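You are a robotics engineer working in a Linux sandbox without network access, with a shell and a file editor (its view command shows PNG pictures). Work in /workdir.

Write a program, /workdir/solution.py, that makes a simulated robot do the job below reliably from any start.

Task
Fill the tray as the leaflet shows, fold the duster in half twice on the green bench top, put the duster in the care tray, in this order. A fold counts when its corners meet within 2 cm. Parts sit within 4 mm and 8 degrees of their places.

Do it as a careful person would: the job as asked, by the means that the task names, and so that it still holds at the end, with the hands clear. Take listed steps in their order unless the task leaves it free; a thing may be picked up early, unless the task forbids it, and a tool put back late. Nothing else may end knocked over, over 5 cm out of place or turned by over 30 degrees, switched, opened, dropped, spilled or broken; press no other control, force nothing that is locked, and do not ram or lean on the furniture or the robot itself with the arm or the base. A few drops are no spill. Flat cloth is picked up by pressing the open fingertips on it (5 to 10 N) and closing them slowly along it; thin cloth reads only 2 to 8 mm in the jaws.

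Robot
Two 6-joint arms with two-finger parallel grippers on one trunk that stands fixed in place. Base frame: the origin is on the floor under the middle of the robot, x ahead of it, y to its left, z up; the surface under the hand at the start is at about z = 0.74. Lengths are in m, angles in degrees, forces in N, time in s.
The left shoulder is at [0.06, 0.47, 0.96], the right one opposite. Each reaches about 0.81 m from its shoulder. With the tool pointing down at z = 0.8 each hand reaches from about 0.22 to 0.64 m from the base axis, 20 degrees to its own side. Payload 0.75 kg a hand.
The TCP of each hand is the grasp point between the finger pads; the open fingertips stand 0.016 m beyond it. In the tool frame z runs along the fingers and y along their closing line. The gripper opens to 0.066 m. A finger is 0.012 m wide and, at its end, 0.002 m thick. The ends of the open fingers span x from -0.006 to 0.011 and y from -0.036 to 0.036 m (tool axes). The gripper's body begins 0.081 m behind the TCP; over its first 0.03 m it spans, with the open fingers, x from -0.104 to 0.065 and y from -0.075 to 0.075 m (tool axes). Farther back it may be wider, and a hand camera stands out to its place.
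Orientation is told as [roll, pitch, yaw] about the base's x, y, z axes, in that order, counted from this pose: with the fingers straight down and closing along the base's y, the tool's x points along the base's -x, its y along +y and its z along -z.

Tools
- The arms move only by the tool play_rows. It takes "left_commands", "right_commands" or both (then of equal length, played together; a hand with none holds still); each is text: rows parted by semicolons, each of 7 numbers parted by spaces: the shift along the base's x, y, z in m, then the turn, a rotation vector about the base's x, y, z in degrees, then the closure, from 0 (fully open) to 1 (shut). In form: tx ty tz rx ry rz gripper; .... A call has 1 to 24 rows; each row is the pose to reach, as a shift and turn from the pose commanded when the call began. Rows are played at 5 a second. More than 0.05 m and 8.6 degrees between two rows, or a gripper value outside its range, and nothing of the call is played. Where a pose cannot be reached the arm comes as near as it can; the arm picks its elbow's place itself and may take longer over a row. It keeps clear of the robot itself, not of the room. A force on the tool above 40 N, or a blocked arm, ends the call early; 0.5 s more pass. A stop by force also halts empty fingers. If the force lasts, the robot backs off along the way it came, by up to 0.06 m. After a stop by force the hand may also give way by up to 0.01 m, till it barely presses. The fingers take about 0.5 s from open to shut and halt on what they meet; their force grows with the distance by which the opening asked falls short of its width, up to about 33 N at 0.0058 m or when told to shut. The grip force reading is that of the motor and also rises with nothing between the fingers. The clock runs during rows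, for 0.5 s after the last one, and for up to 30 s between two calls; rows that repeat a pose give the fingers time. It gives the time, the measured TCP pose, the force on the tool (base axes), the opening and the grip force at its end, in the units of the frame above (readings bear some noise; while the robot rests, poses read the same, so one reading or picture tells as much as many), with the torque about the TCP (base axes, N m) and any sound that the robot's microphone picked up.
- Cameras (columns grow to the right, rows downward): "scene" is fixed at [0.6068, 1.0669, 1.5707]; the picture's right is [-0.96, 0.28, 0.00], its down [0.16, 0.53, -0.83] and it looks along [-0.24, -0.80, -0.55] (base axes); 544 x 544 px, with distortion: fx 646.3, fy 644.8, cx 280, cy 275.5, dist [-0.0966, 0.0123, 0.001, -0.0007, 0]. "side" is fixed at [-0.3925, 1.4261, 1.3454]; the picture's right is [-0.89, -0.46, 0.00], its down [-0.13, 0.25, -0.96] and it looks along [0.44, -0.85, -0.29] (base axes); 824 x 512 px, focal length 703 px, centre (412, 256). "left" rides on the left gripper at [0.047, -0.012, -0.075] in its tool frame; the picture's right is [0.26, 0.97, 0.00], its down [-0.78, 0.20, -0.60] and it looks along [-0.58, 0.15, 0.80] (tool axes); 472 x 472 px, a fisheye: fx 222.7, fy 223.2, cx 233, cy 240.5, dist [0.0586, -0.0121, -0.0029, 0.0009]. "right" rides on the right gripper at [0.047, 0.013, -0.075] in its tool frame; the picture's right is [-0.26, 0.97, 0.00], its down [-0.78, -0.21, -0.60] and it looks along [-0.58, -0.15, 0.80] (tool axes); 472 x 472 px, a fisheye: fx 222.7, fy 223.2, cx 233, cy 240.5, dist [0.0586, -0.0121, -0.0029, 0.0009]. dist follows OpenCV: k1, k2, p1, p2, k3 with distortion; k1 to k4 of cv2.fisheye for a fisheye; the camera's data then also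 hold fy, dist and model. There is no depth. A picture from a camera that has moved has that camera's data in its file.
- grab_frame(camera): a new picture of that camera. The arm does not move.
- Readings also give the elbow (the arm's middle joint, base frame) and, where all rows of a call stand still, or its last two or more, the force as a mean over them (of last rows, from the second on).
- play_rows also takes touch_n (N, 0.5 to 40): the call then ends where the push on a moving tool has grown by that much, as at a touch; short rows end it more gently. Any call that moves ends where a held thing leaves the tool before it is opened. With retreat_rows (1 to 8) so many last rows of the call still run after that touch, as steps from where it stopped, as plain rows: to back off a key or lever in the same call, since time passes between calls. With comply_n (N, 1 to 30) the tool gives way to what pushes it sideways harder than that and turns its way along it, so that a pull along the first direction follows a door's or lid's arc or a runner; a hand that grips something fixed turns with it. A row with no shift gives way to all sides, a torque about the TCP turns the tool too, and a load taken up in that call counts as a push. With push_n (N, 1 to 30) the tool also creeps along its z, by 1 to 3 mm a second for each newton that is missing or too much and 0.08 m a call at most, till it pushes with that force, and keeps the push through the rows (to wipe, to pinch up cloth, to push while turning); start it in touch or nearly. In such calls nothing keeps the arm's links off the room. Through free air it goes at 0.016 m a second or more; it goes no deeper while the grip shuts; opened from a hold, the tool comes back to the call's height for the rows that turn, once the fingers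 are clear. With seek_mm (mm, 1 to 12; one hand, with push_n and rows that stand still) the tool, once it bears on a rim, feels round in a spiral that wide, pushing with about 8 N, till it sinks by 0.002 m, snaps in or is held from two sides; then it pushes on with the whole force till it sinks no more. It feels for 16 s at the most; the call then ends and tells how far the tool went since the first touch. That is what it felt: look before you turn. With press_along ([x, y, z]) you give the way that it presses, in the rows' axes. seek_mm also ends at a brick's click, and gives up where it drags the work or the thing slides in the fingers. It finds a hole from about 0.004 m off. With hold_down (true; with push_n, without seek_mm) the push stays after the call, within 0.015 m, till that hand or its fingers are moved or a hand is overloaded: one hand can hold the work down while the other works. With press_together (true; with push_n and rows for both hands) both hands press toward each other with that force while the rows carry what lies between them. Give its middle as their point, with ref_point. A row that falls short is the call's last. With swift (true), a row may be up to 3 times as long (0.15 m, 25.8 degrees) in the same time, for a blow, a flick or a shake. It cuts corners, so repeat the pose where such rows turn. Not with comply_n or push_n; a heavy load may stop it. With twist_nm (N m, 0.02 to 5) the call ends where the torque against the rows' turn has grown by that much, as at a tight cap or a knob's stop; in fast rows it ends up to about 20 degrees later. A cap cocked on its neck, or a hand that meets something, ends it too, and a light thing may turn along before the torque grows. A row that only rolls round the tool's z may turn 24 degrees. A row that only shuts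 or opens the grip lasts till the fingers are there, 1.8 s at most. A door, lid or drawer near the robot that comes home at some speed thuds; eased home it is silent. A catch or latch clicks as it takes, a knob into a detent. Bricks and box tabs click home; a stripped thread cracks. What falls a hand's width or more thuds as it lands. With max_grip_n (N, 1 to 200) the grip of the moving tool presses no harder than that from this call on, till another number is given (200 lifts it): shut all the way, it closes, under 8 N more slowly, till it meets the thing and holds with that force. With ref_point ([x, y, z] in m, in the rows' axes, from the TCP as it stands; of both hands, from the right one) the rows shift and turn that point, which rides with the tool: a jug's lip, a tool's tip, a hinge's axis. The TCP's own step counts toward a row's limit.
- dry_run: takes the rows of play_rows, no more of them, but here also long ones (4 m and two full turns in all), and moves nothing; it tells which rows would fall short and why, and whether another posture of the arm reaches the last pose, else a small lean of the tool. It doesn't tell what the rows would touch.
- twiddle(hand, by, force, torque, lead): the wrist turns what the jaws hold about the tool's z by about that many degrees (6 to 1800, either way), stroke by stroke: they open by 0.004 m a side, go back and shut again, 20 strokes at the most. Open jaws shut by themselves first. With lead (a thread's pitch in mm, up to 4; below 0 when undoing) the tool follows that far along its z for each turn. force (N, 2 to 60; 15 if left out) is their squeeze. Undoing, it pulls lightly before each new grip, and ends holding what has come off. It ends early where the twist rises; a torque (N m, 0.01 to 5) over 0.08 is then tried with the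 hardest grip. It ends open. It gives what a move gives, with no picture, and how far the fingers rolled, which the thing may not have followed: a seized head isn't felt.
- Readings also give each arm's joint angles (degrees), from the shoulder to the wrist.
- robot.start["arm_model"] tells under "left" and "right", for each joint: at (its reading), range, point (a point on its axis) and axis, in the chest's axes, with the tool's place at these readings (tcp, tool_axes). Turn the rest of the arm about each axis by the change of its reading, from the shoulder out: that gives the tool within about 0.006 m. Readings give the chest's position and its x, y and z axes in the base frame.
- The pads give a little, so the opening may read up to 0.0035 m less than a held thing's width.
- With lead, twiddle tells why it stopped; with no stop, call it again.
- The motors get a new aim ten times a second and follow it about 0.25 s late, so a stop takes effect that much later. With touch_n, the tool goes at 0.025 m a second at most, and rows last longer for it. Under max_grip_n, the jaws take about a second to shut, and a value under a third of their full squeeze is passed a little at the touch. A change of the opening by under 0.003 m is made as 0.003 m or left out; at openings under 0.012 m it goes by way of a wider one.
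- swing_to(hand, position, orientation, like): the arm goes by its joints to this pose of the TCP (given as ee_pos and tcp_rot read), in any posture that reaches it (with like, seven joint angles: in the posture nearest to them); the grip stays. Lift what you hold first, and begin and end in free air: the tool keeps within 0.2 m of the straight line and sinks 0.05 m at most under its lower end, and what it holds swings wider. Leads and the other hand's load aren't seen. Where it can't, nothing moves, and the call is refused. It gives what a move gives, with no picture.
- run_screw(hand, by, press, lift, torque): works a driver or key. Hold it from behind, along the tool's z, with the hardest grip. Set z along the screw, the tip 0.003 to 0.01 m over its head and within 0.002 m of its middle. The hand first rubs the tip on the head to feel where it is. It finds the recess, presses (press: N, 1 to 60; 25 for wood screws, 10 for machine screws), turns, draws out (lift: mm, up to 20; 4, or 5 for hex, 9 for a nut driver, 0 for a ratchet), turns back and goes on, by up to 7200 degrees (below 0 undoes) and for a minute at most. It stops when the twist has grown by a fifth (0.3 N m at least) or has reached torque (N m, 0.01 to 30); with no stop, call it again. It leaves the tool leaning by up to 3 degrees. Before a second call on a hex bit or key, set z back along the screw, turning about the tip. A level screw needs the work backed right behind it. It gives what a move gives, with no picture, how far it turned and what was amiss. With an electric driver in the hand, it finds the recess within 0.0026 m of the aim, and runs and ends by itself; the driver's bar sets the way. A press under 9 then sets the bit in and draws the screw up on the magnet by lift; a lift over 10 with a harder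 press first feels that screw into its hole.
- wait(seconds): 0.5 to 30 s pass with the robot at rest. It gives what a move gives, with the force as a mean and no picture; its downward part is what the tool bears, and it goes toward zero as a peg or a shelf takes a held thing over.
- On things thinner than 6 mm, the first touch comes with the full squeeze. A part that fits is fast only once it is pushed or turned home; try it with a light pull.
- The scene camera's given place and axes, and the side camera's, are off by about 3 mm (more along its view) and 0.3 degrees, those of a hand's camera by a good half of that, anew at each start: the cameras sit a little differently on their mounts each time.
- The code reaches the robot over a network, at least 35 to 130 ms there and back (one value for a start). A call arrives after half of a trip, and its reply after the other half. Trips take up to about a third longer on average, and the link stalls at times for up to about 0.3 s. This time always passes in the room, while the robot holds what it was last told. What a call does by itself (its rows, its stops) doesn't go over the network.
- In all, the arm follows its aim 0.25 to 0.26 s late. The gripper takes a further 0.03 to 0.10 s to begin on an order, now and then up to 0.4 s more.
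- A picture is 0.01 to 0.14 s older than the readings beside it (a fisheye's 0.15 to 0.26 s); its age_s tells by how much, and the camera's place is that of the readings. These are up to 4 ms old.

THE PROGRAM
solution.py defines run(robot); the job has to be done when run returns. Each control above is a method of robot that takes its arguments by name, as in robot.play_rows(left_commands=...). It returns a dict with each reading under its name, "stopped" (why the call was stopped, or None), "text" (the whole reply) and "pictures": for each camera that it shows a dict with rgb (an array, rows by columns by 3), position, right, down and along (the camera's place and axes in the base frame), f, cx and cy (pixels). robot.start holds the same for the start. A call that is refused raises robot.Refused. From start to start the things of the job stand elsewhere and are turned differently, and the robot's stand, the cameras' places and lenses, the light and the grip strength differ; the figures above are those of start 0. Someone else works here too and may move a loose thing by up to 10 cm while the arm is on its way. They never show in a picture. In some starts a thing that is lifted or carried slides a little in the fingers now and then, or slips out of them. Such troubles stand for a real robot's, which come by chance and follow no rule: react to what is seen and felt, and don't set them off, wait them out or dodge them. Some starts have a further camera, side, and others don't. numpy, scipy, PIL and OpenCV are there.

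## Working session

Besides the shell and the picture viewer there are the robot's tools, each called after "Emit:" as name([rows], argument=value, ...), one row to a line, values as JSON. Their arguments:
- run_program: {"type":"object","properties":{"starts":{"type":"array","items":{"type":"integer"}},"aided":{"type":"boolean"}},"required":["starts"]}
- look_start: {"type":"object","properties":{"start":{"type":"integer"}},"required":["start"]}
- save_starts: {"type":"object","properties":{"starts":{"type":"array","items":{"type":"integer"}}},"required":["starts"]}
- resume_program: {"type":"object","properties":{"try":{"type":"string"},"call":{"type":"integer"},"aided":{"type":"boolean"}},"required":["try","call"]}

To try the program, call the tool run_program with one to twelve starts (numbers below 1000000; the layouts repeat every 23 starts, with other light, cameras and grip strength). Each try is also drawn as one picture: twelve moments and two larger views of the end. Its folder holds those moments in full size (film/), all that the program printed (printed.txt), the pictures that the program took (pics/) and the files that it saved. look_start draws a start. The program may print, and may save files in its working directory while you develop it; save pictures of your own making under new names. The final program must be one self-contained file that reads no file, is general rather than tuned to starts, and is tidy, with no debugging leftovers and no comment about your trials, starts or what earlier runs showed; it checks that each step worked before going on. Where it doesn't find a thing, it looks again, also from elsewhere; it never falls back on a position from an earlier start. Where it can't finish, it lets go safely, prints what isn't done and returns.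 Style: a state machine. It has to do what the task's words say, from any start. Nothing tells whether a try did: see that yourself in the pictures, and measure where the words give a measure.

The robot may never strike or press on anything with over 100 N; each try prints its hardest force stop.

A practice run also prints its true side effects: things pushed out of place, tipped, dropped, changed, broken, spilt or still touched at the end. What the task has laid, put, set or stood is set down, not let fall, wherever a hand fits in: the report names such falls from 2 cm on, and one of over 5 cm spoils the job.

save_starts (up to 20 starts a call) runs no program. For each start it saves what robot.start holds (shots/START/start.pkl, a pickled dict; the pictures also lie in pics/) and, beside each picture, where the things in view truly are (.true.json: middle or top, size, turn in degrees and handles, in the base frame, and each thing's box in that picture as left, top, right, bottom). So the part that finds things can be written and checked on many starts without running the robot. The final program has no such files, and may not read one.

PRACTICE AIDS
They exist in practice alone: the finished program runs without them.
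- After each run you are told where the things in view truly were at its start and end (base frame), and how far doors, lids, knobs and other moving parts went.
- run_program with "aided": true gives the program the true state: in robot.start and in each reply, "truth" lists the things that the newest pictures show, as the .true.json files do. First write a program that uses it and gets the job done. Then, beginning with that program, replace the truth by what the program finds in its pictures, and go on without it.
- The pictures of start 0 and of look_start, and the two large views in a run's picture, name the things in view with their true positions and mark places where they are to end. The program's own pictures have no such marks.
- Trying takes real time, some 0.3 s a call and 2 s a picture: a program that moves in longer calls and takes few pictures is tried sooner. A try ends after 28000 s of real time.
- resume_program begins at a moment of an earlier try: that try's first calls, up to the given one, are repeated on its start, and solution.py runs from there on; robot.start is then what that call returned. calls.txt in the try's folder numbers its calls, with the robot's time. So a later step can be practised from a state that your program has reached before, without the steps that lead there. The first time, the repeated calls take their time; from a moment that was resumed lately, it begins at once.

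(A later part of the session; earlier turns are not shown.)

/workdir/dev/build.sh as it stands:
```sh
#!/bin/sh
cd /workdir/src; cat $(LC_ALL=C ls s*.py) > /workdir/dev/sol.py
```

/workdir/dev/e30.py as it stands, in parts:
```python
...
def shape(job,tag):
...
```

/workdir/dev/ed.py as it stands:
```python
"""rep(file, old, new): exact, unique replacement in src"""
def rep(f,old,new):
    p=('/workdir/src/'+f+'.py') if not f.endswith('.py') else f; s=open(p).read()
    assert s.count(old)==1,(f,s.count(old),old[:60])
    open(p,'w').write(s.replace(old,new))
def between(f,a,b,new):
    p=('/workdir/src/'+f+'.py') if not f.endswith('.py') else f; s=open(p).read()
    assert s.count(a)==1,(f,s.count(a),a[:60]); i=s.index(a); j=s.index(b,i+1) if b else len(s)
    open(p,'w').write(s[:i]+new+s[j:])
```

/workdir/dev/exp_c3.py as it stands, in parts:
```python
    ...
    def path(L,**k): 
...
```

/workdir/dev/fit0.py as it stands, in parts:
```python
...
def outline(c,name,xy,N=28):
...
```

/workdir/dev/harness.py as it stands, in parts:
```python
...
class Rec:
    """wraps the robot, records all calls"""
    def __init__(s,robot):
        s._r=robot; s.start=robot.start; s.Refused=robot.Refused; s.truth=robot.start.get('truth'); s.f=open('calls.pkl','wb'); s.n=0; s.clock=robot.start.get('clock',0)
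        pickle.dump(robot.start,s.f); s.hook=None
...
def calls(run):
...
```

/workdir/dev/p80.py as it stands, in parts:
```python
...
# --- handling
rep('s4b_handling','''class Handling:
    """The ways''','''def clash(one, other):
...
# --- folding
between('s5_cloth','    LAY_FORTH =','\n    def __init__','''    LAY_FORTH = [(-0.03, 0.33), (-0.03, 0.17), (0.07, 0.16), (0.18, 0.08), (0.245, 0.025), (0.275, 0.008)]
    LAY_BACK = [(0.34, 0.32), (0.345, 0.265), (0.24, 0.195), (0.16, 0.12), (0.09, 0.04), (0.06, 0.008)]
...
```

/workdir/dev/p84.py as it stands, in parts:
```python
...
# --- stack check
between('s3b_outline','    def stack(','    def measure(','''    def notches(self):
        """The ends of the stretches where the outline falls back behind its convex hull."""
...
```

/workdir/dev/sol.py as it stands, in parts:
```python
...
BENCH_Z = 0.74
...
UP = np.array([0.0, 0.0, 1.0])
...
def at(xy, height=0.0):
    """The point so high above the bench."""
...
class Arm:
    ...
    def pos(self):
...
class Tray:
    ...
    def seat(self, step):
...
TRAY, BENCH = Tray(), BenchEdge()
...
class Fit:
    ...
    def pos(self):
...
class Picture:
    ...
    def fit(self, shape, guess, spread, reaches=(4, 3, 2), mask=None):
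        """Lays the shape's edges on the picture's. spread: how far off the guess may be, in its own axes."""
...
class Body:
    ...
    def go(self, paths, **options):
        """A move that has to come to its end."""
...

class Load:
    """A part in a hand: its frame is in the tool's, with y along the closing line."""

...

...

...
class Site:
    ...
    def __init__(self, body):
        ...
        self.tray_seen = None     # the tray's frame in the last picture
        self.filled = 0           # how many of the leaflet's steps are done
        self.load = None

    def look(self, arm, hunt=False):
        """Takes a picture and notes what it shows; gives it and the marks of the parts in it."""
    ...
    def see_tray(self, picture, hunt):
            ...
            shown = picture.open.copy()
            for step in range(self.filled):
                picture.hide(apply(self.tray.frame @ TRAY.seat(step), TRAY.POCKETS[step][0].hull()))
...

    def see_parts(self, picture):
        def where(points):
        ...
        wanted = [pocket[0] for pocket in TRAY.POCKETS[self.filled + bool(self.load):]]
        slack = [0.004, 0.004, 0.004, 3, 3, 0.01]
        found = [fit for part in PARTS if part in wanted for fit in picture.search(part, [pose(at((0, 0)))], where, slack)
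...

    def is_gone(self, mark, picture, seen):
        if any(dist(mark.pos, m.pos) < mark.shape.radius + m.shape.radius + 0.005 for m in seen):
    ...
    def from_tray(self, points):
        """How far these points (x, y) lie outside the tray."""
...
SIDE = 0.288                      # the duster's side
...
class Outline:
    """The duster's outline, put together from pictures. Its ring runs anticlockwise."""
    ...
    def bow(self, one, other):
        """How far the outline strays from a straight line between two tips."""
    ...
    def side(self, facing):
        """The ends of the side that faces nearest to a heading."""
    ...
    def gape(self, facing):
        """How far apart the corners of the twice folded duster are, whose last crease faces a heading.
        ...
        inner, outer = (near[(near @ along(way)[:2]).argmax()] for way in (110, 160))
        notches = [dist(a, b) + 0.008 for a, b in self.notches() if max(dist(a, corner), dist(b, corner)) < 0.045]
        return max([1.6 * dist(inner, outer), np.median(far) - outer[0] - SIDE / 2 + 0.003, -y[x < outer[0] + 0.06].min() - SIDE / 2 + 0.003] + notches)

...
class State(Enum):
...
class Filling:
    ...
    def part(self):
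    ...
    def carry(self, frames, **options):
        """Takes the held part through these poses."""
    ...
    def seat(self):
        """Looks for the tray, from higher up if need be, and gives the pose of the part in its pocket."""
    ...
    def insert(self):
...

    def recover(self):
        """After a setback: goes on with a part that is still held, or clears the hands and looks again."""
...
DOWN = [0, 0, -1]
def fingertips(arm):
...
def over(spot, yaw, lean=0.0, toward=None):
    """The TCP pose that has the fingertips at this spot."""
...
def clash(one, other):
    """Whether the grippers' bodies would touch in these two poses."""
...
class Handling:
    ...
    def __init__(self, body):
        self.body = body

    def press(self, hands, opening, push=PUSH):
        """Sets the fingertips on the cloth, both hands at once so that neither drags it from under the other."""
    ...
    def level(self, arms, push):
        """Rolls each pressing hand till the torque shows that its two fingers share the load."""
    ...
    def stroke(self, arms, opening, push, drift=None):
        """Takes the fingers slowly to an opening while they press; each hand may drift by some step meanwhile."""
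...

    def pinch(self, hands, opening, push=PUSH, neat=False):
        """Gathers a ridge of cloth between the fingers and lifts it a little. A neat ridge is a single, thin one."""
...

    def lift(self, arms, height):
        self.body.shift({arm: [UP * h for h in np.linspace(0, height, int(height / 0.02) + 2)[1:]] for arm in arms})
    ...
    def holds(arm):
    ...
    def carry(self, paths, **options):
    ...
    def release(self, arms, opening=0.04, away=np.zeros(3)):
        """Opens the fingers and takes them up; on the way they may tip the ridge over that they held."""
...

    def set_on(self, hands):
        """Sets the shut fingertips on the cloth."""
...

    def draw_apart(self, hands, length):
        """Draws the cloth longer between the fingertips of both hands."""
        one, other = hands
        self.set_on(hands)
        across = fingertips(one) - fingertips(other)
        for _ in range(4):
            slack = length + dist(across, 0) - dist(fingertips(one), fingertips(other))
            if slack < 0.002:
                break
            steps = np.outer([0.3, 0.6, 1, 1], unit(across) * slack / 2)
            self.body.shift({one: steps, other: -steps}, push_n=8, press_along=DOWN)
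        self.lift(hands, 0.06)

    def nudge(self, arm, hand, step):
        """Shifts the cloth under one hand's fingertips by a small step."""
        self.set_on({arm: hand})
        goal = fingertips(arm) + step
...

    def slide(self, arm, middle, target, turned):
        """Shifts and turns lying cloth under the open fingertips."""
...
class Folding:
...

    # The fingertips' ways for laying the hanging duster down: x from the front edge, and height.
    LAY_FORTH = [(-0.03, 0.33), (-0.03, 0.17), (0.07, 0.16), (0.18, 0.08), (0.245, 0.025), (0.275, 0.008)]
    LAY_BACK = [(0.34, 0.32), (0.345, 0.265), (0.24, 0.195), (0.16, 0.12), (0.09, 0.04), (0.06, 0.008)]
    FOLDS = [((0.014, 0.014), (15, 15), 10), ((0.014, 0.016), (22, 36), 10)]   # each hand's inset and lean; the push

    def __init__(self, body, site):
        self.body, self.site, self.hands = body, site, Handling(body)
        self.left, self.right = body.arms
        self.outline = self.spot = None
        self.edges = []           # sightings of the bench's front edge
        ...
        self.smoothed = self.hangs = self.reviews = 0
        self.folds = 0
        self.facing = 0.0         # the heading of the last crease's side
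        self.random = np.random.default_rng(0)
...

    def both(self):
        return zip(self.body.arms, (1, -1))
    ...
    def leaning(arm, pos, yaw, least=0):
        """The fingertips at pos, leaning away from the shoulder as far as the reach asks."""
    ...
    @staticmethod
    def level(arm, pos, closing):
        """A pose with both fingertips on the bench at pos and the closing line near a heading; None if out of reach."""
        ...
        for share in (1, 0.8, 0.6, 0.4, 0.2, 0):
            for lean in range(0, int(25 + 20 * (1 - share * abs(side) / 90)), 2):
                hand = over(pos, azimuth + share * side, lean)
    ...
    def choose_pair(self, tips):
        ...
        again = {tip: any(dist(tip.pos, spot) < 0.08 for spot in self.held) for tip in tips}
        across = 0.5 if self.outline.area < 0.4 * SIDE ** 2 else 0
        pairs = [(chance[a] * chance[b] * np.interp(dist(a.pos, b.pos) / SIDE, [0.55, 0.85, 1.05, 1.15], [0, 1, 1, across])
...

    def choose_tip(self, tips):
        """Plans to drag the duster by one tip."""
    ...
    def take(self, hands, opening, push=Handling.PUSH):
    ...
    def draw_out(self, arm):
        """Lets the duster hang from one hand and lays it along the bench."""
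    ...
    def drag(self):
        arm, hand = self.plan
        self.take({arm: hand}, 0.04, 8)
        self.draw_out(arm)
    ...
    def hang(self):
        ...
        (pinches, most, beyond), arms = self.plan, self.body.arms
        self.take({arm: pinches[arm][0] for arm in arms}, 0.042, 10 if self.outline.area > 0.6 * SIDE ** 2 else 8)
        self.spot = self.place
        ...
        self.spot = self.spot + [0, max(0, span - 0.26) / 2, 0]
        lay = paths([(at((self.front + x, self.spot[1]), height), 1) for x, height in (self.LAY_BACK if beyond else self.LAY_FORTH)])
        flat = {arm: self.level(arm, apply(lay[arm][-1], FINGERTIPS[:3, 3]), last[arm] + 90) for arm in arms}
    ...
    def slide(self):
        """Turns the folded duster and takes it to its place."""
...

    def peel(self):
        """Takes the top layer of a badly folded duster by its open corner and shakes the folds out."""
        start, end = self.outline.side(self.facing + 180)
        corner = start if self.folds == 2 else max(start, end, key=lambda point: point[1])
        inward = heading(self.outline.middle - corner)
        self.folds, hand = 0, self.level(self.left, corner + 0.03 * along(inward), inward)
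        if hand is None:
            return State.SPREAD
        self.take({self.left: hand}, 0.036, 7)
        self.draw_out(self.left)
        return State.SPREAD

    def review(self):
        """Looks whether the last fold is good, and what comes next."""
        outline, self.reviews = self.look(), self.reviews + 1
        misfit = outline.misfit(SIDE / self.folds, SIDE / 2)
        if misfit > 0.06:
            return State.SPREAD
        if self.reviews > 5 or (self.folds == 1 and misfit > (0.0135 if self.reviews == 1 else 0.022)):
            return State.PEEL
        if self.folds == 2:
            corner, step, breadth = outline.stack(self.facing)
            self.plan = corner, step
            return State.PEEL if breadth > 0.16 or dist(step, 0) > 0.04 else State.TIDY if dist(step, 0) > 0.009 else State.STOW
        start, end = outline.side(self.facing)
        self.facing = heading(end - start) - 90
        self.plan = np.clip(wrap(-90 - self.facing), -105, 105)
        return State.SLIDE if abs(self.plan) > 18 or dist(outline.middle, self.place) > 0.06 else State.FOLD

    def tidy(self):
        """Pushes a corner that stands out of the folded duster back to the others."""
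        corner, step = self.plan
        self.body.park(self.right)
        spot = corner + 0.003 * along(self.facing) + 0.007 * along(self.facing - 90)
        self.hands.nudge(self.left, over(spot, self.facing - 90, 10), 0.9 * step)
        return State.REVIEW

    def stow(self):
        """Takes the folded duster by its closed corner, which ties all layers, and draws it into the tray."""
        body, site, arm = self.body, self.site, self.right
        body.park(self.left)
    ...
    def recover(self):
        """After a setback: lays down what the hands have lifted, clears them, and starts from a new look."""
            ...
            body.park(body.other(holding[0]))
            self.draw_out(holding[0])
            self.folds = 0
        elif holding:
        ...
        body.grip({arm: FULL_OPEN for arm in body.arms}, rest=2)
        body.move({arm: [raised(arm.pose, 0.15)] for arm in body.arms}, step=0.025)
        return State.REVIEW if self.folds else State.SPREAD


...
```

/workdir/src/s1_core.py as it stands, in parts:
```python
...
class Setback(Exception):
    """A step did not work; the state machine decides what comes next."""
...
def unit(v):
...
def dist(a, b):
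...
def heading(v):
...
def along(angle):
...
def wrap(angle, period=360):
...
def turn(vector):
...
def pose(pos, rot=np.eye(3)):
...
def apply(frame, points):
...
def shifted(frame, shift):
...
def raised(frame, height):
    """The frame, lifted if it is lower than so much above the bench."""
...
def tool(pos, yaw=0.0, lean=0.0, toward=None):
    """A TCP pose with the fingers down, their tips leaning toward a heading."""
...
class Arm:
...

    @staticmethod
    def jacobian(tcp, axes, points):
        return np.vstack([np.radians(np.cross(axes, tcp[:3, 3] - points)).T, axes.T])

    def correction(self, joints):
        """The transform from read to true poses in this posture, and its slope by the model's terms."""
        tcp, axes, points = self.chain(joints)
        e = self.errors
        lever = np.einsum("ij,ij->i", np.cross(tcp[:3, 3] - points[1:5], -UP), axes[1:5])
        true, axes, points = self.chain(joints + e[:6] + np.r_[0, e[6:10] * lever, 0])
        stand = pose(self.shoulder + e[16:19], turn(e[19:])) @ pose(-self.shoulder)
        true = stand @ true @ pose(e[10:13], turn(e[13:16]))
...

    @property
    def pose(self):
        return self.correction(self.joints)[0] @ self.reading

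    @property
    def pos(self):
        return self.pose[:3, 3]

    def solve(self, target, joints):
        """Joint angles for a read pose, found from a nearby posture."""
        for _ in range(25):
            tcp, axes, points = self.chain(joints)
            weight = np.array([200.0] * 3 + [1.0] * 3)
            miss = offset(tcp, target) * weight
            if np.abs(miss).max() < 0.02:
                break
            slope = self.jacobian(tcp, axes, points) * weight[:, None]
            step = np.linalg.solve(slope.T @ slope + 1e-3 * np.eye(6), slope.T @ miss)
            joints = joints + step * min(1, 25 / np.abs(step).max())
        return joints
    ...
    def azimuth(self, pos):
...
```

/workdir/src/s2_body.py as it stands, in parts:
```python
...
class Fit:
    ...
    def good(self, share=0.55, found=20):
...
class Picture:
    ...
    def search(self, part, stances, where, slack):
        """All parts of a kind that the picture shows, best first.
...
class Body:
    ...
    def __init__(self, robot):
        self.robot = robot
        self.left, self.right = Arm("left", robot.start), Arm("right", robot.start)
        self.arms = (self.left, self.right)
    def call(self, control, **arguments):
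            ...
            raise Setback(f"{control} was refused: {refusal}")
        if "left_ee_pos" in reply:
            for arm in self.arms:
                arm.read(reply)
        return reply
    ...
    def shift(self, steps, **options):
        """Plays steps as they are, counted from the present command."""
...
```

```bash
cd /workdir/dev; cat > p85.py <<'E'
from ed import *
rep('s3b_outline','notches = [dist(a, b) + 0.008 for','notches = [dist(a, b) + 0.007 for')
rep('s3b_outline','[1.6 * dist(inner, outer),','[1.25 * dist(inner, outer),')
# --- handling
between('s4b_handling','    def set_on(','    def slide(','''    def draw_apart(self, hands, length):
        """Draws the cloth longer between the shut fingertips of both hands."""
        body, (one, other) = self.body, hands
        body.go({arm: [raised(arm.pose, 0.1), (shifted(hand, UP * 0.06), 0.004), shifted(hand, UP * 0.015)] for arm, hand in hands.items()}, rest=1)
        body.shift({arm: [(hand[:3, 3] - arm.pos) * share for share in (0.5, 1)] for arm, hand in hands.items()})
        self.bear(hands, 8, 5)
        across = fingertips(one) - fingertips(other)
        for _ in range(4):
            slack = length + dist(across, 0) - dist(fingertips(one), fingertips(other))
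            if slack < 0.002:
                break
            steps = np.outer([0.3, 0.6, 1, 1], unit(across) * slack / 2)
            body.shift({one: steps, other: -steps}, push_n=8, press_along=DOWN)
        self.lift(hands, 0.06)

''')
between('s4b_handling','    def pinch(','    def lift(','''    def bear(self, arms, push, rows):
        self.body.shift({arm: [np.zeros(3)] * rows for arm in arms}, push_n=push, press_along=DOWN)

    def pinch(self, hands, opening, push=PUSH, neat=False):
        """Gathers a ridge of cloth between the fingers and lifts it a little. A neat ridge is a single, thin one.

        The joints' friction can pass for a push, so each miss makes the next pinch firmer."""
        push = min(push + 3 * self.misses, 20)
        self.press(hands, opening, push)
        self.stroke(hands, 0, push)
        for _ in range(2 * neat):
            if any(arm.width > 0.004 for arm in hands):
                self.bear(hands, 2, 4)
            if all(arm.width < 0.004 for arm in hands):
                break
            self.bear(hands, push, 4)
            self.stroke(hands, opening, push)
            self.stroke(hands, 0, push)
        self.lift(hands, 0.03)
        self.misses = 0 if all(self.holds(arm) for arm in hands) else self.misses + 1
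        if self.misses:
            raise Setback("the fingers missed the duster")

''')
rep('s4b_handling','        self.body = body\n','        self.body, self.misses = body, 0\n')
# --- folding
between('s5_cloth',"    # The fingertips' ways for laying",'\n    def __init__','''    # The fingertips' ways for laying the hanging duster down: x from the front edge, and height.
    # They differ by whether it was nearly flat, and by whether it is to lie beyond the hands.
    LAYS = {(False, False): [(-0.03, 0.33), (-0.03, 0.215), (0.08, 0.195), (0.2, 0.09), (0.27, 0.03), (0.305, 0.008)],
            (False, True): [(0.34, 0.32), (0.345, 0.29), (0.29, 0.25), (0.2, 0.175), (0.11, 0.085), (0.055, 0.03), (0.028, 0.008)],
            (True, False): [(-0.03, 0.33), (-0.03, 0.17), (0.07, 0.16), (0.18, 0.08), (0.245, 0.025), (0.275, 0.008)],
            (True, True): [(0.34, 0.32), (0.345, 0.265), (0.24, 0.195), (0.16, 0.12), (0.09, 0.04), (0.06, 0.008)]}
    FOLDS = [((0.014, 0.014), (15, 15), 10), ((0.010, 0.016), (22, 36), 18)]   # each hand's inset and lean; the push
    GAPE = 0.019                  # the most by which the corners may seem to be apart
''')
rep('s5_cloth','''    def both(self):''','''    @property
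    def nearly_flat(self):
        return self.outline.area > 0.6 * SIDE ** 2

    def both(self):''')
rep('s5_cloth','    def level(arm, pos, closing):','    def level(arm, pos, closing, least=0):')
rep('s5_cloth','for lean in range(0, int(25 + 20','for lean in range(least, int(25 + 20')
between('s5_cloth','        across = 0.5 if self.outline.area','    def choose_tip','''        flat, across = self.nearly_flat, 0.5 if self.outline.area < 0.4 * SIDE ** 2 else 0
        pairs = [(chance[a] * chance[b] * np.interp(dist(a.pos, b.pos) / SIDE, [0.45, 0.85, 1.05, 1.15], [0, 1, 1, across])
                  * (0.03 if again[a] and again[b] else 1), a, b) for a in tips for b in tips if 20 < heading(a.pos - b.pos) < 160]
        for worth, a, b in sorted(pairs, key=lambda pair: -pair[0]):
            for lean in (0, 12, 24) if worth > (0.002 if flat else 0.015) else ():
                pinches = {self.left: self.corner_pinch(self.left, a, b, lean), self.right: self.corner_pinch(self.right, b, a, lean)}
                if all(pinches.values()) and not clash(*(hand for hand, _ in pinches.values())):
                    whole = self.outline.bow(a, b) < 0.015 and 0.9 < dist(a.pos, b.pos) / SIDE < 1.05
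                    beyond = np.cross(self.outline.middle - b.pos, unit(a.pos - b.pos))[2] > 0.04
                    self.plan = pinches, SIDE - 0.02 if flat else SIDE - 0.075 if whole else 0.32, beyond
                    return State.HANG
        return None

    def corner_pinch(self, arm, tip, other, lean):
        """The pose for a pinch at a tip, and the turn that leaves it untwisted on the way to the other; None if out of reach.

        A crumpled duster opens best if held right at its edge. On a nearly flat one the ridge is to run toward
        the other hand: it then hangs without a hem, and flaps fall open."""
        half = np.sign(wrap(tip.inward - heading(other.pos - tip.pos))) * min(tip.angles[1] / 2, 45)
        edge, flank = tip.inward - half, tip.inward + half
        closing, across = (flank, edge) if self.nearly_flat else (edge, flank)
        spot = tip.pos + (0.029 * along(closing) + 0.0115 * along(across) if abs(half) > 32 else 0.028 * along(tip.inward))
        hand = self.level(arm, spot, closing if abs(half) > 32 else tip.inward, lean)
        return None if hand is None or spot[0] < self.front + 0.012 else (hand, wrap(-90 * np.sign(arm.shoulder[1]) - edge))

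''')
rep('s5_cloth','self.take({arm: hand}, 0.04, 8)','self.take({arm: hand}, 0.04, 9)')
rep('s5_cloth','0.042, 10 if self.outline.area > 0.6 * SIDE ** 2 else 8)','0.042, 10 if self.nearly_flat else 8)')
rep('s5_cloth','(self.LAY_BACK if beyond else self.LAY_FORTH)','self.LAYS[self.nearly_flat, beyond]')
between('s5_cloth','    def peel(self)','    def recover(','''    def peel(self):
        """Takes the top layer of a badly folded duster by its open corner and shakes the folds out."""
        start, end = self.outline.side(self.facing + 180)
        corner = start if self.folds == 2 else max(start, end, key=lambda point: point[1])
        inward = heading(self.outline.middle - corner)
        self.folds, hand = 0, self.level(self.left, corner + 0.03 * along(inward), inward)
        if hand is not None:
            self.take({self.left: hand}, 0.036, 9)
            self.draw_out(self.left)
        return State.SPREAD

    def review(self):
        """Looks whether the last fold is good, and what comes next."""
        outline, self.reviews = self.look(), self.reviews + 1
        misfit = outline.misfit(SIDE / self.folds, SIDE / 2)
        if misfit > 0.06:
            return State.SPREAD
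        if self.reviews > 5 or (self.folds == 1 and misfit > (0.0145 if self.reviews == 1 else 0.022)):
            return State.PEEL
        start, end = outline.side(self.facing)
        self.facing = heading(end - start) - 90
        if self.folds == 2 and outline.gape(self.facing) > self.GAPE:
            return State.PEEL
        self.plan = np.clip(wrap((-90 if self.folds == 1 else 0) - self.facing), -105, 105)
        if abs(self.plan) > 18 or dist(outline.middle, self.place) > 0.07:
            return State.SLIDE
        return State.FOLD if self.folds == 1 else State.STOW

    def stow(self):
        """Takes the folded duster by its closed corner, which ties all layers, and draws it into the tray."""
        body, site, arm = self.body, self.site, self.right
        body.park(self.left)
        site.view_tray()
        corner = self.outline.side(self.facing)[0]
        inward = unit(self.outline.middle - corner)
        yaw = heading(inward) - 90
        body.travel(arm, over(corner + 0.028 * inward + UP * 0.14, yaw, 10))
        close = Outline([body.picture(arm)])
        if not close.found or np.linalg.norm(close.ring - corner[:2], axis=1).min() > 0.02 or dist(close.middle, self.outline.middle) > 0.03:
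            raise Setback("the duster no longer lies as it did")
        self.take({arm: over(corner + 0.028 * inward, yaw, 15)}, 0.05)
        course = [(-0.088, 0.205, 0.075), (-0.088, 0.145, 0.075), (-0.058, 0.075, 0.06), (-0.026, 0.002, 0.04), (-0.003, -0.048, 0.02), (0.007, -0.063, 0.008)]
        self.stowed = True
        self.hands.carry({arm: [over(fingertips(arm) + UP * 0.035, yaw, 15)] + [site.tray.frame @ over(spot, 35, 15) for spot in course]}, step=0.018)
        self.hands.release([arm], 0.03)
        return State.CONFIRM

    def confirm(self):
        """Looks whether the duster lies in the tray, still folded."""
        site = self.site
        self.body.park(self.left)
        self.outline = outline = Outline([site.view_tray(-0.06, yaw) for yaw in (20, -15)], TRAY.FLOOR)
        if not outline.found or site.from_tray(outline.ring).min() > 0:
            self.stowed = False
            return State.REVIEW if self.folds else State.SPREAD
        x, y = ((outline.ring - site.tray.pos[:2]) @ site.tray.frame[:2, :2]).T
        inside = x.max() < TRAY.INSERT_FROM + 0.005 and x.min() > -TRAY.HALF[0] and np.abs(y).max() < TRAY.HALF[1]
        folded = self.folds == 2 and outline.misfit(SIDE / 2, SIDE / 2) < 0.035 and outline.gape(heading(site.tray.frame[:3, 0])) < self.GAPE + 0.006
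        return State.INSPECT if inside and folded else State.UNPACK

    def unpack(self):
        """Takes a duster that came to lie badly out of the tray again."""
        arm, site, cells = self.right, self.site, self.outline.GRID[self.outline.mask > 0]
        wanted = apply(site.tray.frame, [-0.06, 0.02, 0])
        spot = cells[np.linalg.norm(cells - wanted, axis=1).argmin()]
        spot = at(spot + 0.02 * unit(self.outline.middle - spot), TRAY.FLOOR)
        self.folds = 0
        self.take({arm: self.leaning(arm, spot, arm.azimuth(spot))}, 0.04)
        self.draw_out(arm)
        self.stowed = False
        return State.SPREAD

''')
rep('s5_cloth','        return State.REVIEW if self.folds else State.SPREAD\n' if False else '''for arm in body.arms}, step=0.025)
        return State.REVIEW if self.folds else State.SPREAD''','''for arm in body.arms}, step=0.025)
        return State.CONFIRM if self.stowed else State.REVIEW if self.folds else State.SPREAD''')
rep('s5_cloth','        self.folds = 0\n        self.facing = 0.0 ','        self.folds, self.stowed = 0, False\n        self.facing = 0.0 ')
rep('s5_cloth','''            self.draw_out(holding[0])
            self.folds = 0''','''            self.folds = 0
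            self.draw_out(holding[0])''')
# --- site
rep('s3_site',"        self.filled = 0           # how many of the leaflet's steps are done\n","        self.steps = list(range(len(TRAY.POCKETS)))   # the leaflet's steps that are still to do\n")
rep('s3_site','''    def look(self, arm''','''    @property
    def wanted(self):
        """The parts that should be on the bench."""
        return [TRAY.POCKETS[step][0] for step in self.steps[bool(self.load):]]

    @property
    def filled(self):
        return [step for step in range(len(TRAY.POCKETS)) if step not in self.steps]

    def view_tray(self, x=0.0, yaw=0.0):
        """Has the right hand look down on the tray, from higher up if it is no longer where it was; gives the picture."""
        for y, height in ((0, 0.19), (0.06, 0.27), (-0.06, 0.27)):
            self.body.travel(self.body.right, self.tray.frame @ tool([x, y, height], yaw, 20))
            picture, _ = self.look(self.body.right, hunt=True)
            if self.tray_seen is not None:
                return picture
        raise Setback("the tray is not in sight")

    def look(self, arm''')
rep('s3_site','for step in range(self.filled):','for step in self.filled:')
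between('s3_site','    def see_parts(','        slack = [','''    @staticmethod
    def in_view(picture, points):
        near = np.linalg.norm(points - picture.pos[:2], axis=1) < min(0.3, 1.5 * (picture.pos[2] - BENCH_Z))
        return near & (points[:, 0] > 0.2) & (points[:, 0] < 0.7)

    def see_parts(self, picture):
        def where(points):
            return self.in_view(picture, points) & (self.from_tray(points) > 0.005)

        wanted = self.wanted
''')
rep('s3_site','''    def is_gone(''','''    def floor(self, points):
        """How high above the bench a thing rests at these points (x, y)."""
        x = (points - self.tray.pos[:2]) @ self.tray.frame[:2, 0]
        return np.where(self.from_tray(points) > 0, 0, np.where(x > TRAY.INSERT_FROM, TRAY.INSERT_TOP, TRAY.FLOOR))

    def find_fallen(self, picture, part):
        """The frame of such a part that lies on its side or stands astray in the tray; None if none shows."""
        fits = []
        for floor in (0, TRAY.FLOOR, TRAY.INSERT_TOP):
            lying = [pose(at((0, 0), floor + part.radius), turn(UP * yaw) @ LYING) for yaw in range(0, 360, 20)]
            fits += picture.search(part, lying, lambda points: self.in_view(picture, points) & (self.floor(points) == floor), [0.003, 0.005, 0.005, 8, 5, 0.01])
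            if floor:
                fits += picture.search(part, [pose(at((0, 0), floor))], lambda points: self.in_view(picture, points) & (self.floor(points) >= floor),
                                       [0.004, 0.004, 0.004, 8, 8, 0.01])
        others = [apply(self.tray.frame @ TRAY.seat(step), UP * TRAY.POCKETS[step][0].height / 2) for step in self.filled]
        others += [apply(mark.frame, UP * mark.shape.height / 2) for mark in self.parts]
        fits = [fit for fit in fits if fit.good() and all(dist(apply(fit.frame, UP * part.height / 2), other) > 0.02 for other in others)]
        return max(fits, key=lambda fit: fit.rate * fit.share).frame if fits else None

    def is_gone(''')
rep('s3_site','''class Load:''','''LYING = turn([0, 90, 0])          # lays a part on its side, with its top toward x


class Load:''')
rep('s3_site','''    @property
    def gripped(self):''','''    @property
    def yaw(self):
        return heading(self.pose[:3, 1]) - 90

    @property
    def gripped(self):''')
rep('s2_body','        self.robot = robot\n','        self.robot, self.clock = robot, 0.0\n')
rep('s2_body','''        if "left_ee_pos" in reply:
''','''        if "left_ee_pos" in reply:
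            self.clock = reply["clock"]
''')
E
python p85.py; ./build.sh; python - <<'E'
import sys; sys.path.insert(0,'/workdir/dev')
from data import *
st,L=calls('012_start7'); print([k for k in L[0][2]]); print([ (n,list(r)[:4]) for n,k,r in L if n=='dry_run' and 0][:1])
for run in ('012_start7','011_start0'):
    st,L=calls(run)
    for n,k,r in L[-14:]:
        if 'truth' in r and n=='grab_frame': print(run,k,[(t['name'],t['centre'],t.get('foot_top_z')) for t in r['truth'] if 'stick' in t['name']])
E
cat data.py harness.py
```

```text
['stopped', 'text', 'clock', 'left_ee_pos', 'left_tcp_rot', 'left_ft_force', 'left_mean force', 'left_torque', 'left_gripper_width', 'left_gripper_force', 'left_joint angles', 'left_elbow', 'right_ee_pos', 'right_tcp_rot', 'right_ft_force', 'right_mean force', 'right_torque', 'right_gripper_width', 'right_gripper_force', 'right_joint angles', 'right_elbow', "right joints allow a turn about the tool's z of", 'chest position', 'chest axes', 'truth', 'pictures']
[]
012_start7 {'camera': 'left'} [('filler stick', [0.361, 0.222, 0.748], [0.737, 0.759]), ('filler stick', [0.558, -0.364, 0.77], [0.744, 0.796])]
012_start7 {'camera': 'right'} [('filler stick', [0.361, 0.222, 0.748], [0.737, 0.759]), ('filler stick', [0.558, -0.364, 0.77], [0.744, 0.796])]
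012_start7 {'camera': 'right'} [('filler stick', [0.361, 0.222, 0.748], [0.737, 0.759]), ('filler stick', [0.558, -0.364, 0.77], [0.744, 0.796])]
012_start7 {'camera': 'right'} [('filler stick', [0.361, 0.222, 0.748], [0.737, 0.759]), ('filler stick', [0.558, -0.364, 0.77], [0.744, 0.796])]
012_start7 {'camera': 'right'} [('filler stick', [0.361, 0.222, 0.748], [0.737, 0.759]), ('filler stick', [0.558, -0.364, 0.77], [0.744, 0.796])]
012_start7 {'camera': 'left'} [('filler stick', [0.361, 0.222, 0.748], [0.737, 0.759]), ('filler stick', [0.558, -0.364, 0.77], [0.744, 0.796])]
011_start0 {'camera': 'left'} [('filler stick', [0.471, -0.46, 0.752], [0.743, 0.761]), ('filler stick', [0.561, -0.469, 0.77], [0.744, 0.796])]
011_start0 {'camera': 'right'} [('filler stick', [0.471, -0.46, 0.752], [0.743, 0.761]), ('filler stick', [0.561, -0.469, 0.77], [0.744, 0.796])]
011_start0 {'camera': 'right'} [('filler stick', [0.471, -0.46, 0.752], [0.743, 0.761]), ('filler stick', [0.561, -0.469, 0.77], [0.744, 0.796])]
011_start0 {'camera': 'right'} [('filler stick', [0.471, -0.46, 0.752], [0.743, 0.761]), ('filler stick', [0.561, -0.469, 0.77], [0.744, 0.796])]
011_start0 {'camera': 'right'} [('filler stick', [0.471, -0.46, 0.752], [0.743, 0.761]), ('filler stick', [0.561, -0.469, 0.77], [0.744, 0.796])]
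011_start0 {'camera': 'right'} [('filler stick', [0.471, -0.46, 0.752], [0.743, 0.761]), ('filler stick', [0.561, -0.469, 0.77], [0.744, 0.796])]
from sol import *
from harness import *
import base
NAME={'wax tin':TIN,'oil bottle':BOTTLE,'cork sanding block':CORK,'filler stick':STICK}
def pictures(run,theta=True,shift=False):
    st,L=base.load(run) if run.startswith('004') else calls(run)
    arms={h:Arm(h,st) for h in('left','right')}
    for h,a in arms.items():
        s=Picture(st['pictures'][h],a).camera_shift()
        if shift and s is not None: a.camera_shift=s
    if theta:
        th=pickle.load(open('/workdir/dev/theta.pkl','rb'))
        for h,a in arms.items(): a.errors=th.get((tuple(st['left_ee_pos']),h),a.errors)
    for i,(n,k,r) in enumerate(L):
        if 'left_ee_pos' in r:
            for a in arms.values(): a.read(r)
        if n=='grab_frame' and k['camera'] in arms:
            p=Picture(r['pictures'][k['camera']],arms[k['camera']]); p.truth=r.get('truth'); p.i=i; yield p
def true_parts(p):
    return [(NAME[t['name']],pose(np.array(t['centre'])-UP*NAME[t['name']].height/2)) for t in p.truth if t['name'] in NAME and t['tilt']<2]
def true_tray(p):
    for t in p.truth:
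        if t['name']=='care tray' and 'centre' in t and t['tilt']<1 and t['centre'][2]<0.757: return pose(at(t['centre']),turn(UP*(t['yaw']+90)))
def draw(p,fits,k=2,gamma=0.8):
    im=cv2.resize(np.uint8(255*(p.rgb/255)**gamma),None,fx=k,fy=k,interpolation=cv2.INTER_CUBIC)
    for f in fits:
        e=f.shape.edges(apply(inverse(f.frame),p.pos)).moved(f.frame); e=e.only(p.sees(e.points))
        if not len(e.points): continue
        t,n,ok=p.match(e,2,p.open); u=p.pixels(e.points); ok&=abs(((t-u)*n).sum(1))<1
        for x,o in zip(u,ok): cv2.circle(im,tuple(np.int32((x*k+(k-1)/2)*8)),5+k,(255,0,0) if o else (0,0,255),-1,cv2.LINE_AA,3)
    return im
def crop(p,f,S=300):
    c=apply(f.frame,UP*f.shape.height/2); u=p.pixels(c); h=int(max(f.shape.radius,f.shape.height/2)*1.35/dist(c,p.pos)*230); k=max(2,int(S/2/h))
    im=np.pad(draw(p,[f],k),((h*k,h*k),(h*k,h*k),(0,0))); x,y=np.clip(np.int32(u*k),0,471*k); im=cv2.resize(im[y:y+2*h*k,x:x+2*h*k],(S,S),interpolation=cv2.INTER_AREA)
    cv2.putText(im,f'{p.i} {f.share:.2f} {f.found}',(2,14),0,0.5,(255,0,255),2); return im
import json
def start_pics(n):
    st=pickle.load(open(f'/workdir/shots/{n}/start.pkl','rb'))
    for h in('left','right'):
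        a=Arm(h,st); s=Picture(st['pictures'][h],a).camera_shift()
        if s is not None: a.camera_shift=s
        p=Picture(st['pictures'][h],a); p.i=n; p.truth=json.load(open(f'/workdir/shots/{n}/pics/000_{h}.true.json'))['things']; yield p
import pickle, numpy as np, time, glob
class Rec:
    """wraps the robot, records all calls"""
    def __init__(s,robot):
        s._r=robot; s.start=robot.start; s.Refused=robot.Refused; s.truth=robot.start.get('truth'); s.f=open('calls.pkl','wb'); s.n=0; s.clock=robot.start.get('clock',0)
        pickle.dump(robot.start,s.f); s.hook=None
    def __getattr__(s,name):
        def f(**kw):
            r=getattr(s._r,name)(**kw); s.n+=1; s.last=r; s.clock=r.get('clock',s.clock)
            if r.get('truth') is not None: s.truth=r['truth']
            pickle.dump((name,kw,r),s.f); s.f.flush()
            if s.hook: s.hook(name,kw,r)
            return r
        return f
    def thing(s,n): return [t for t in s.truth if t['name']==n]
def calls(run):
    f=open(glob.glob(f'/workdir/runs/{run}/calls.pkl')[0],'rb'); st=pickle.load(f); L=[]
    try:
        while True: L.append(pickle.load(f))
    except EOFError: pass
    return st,L
```

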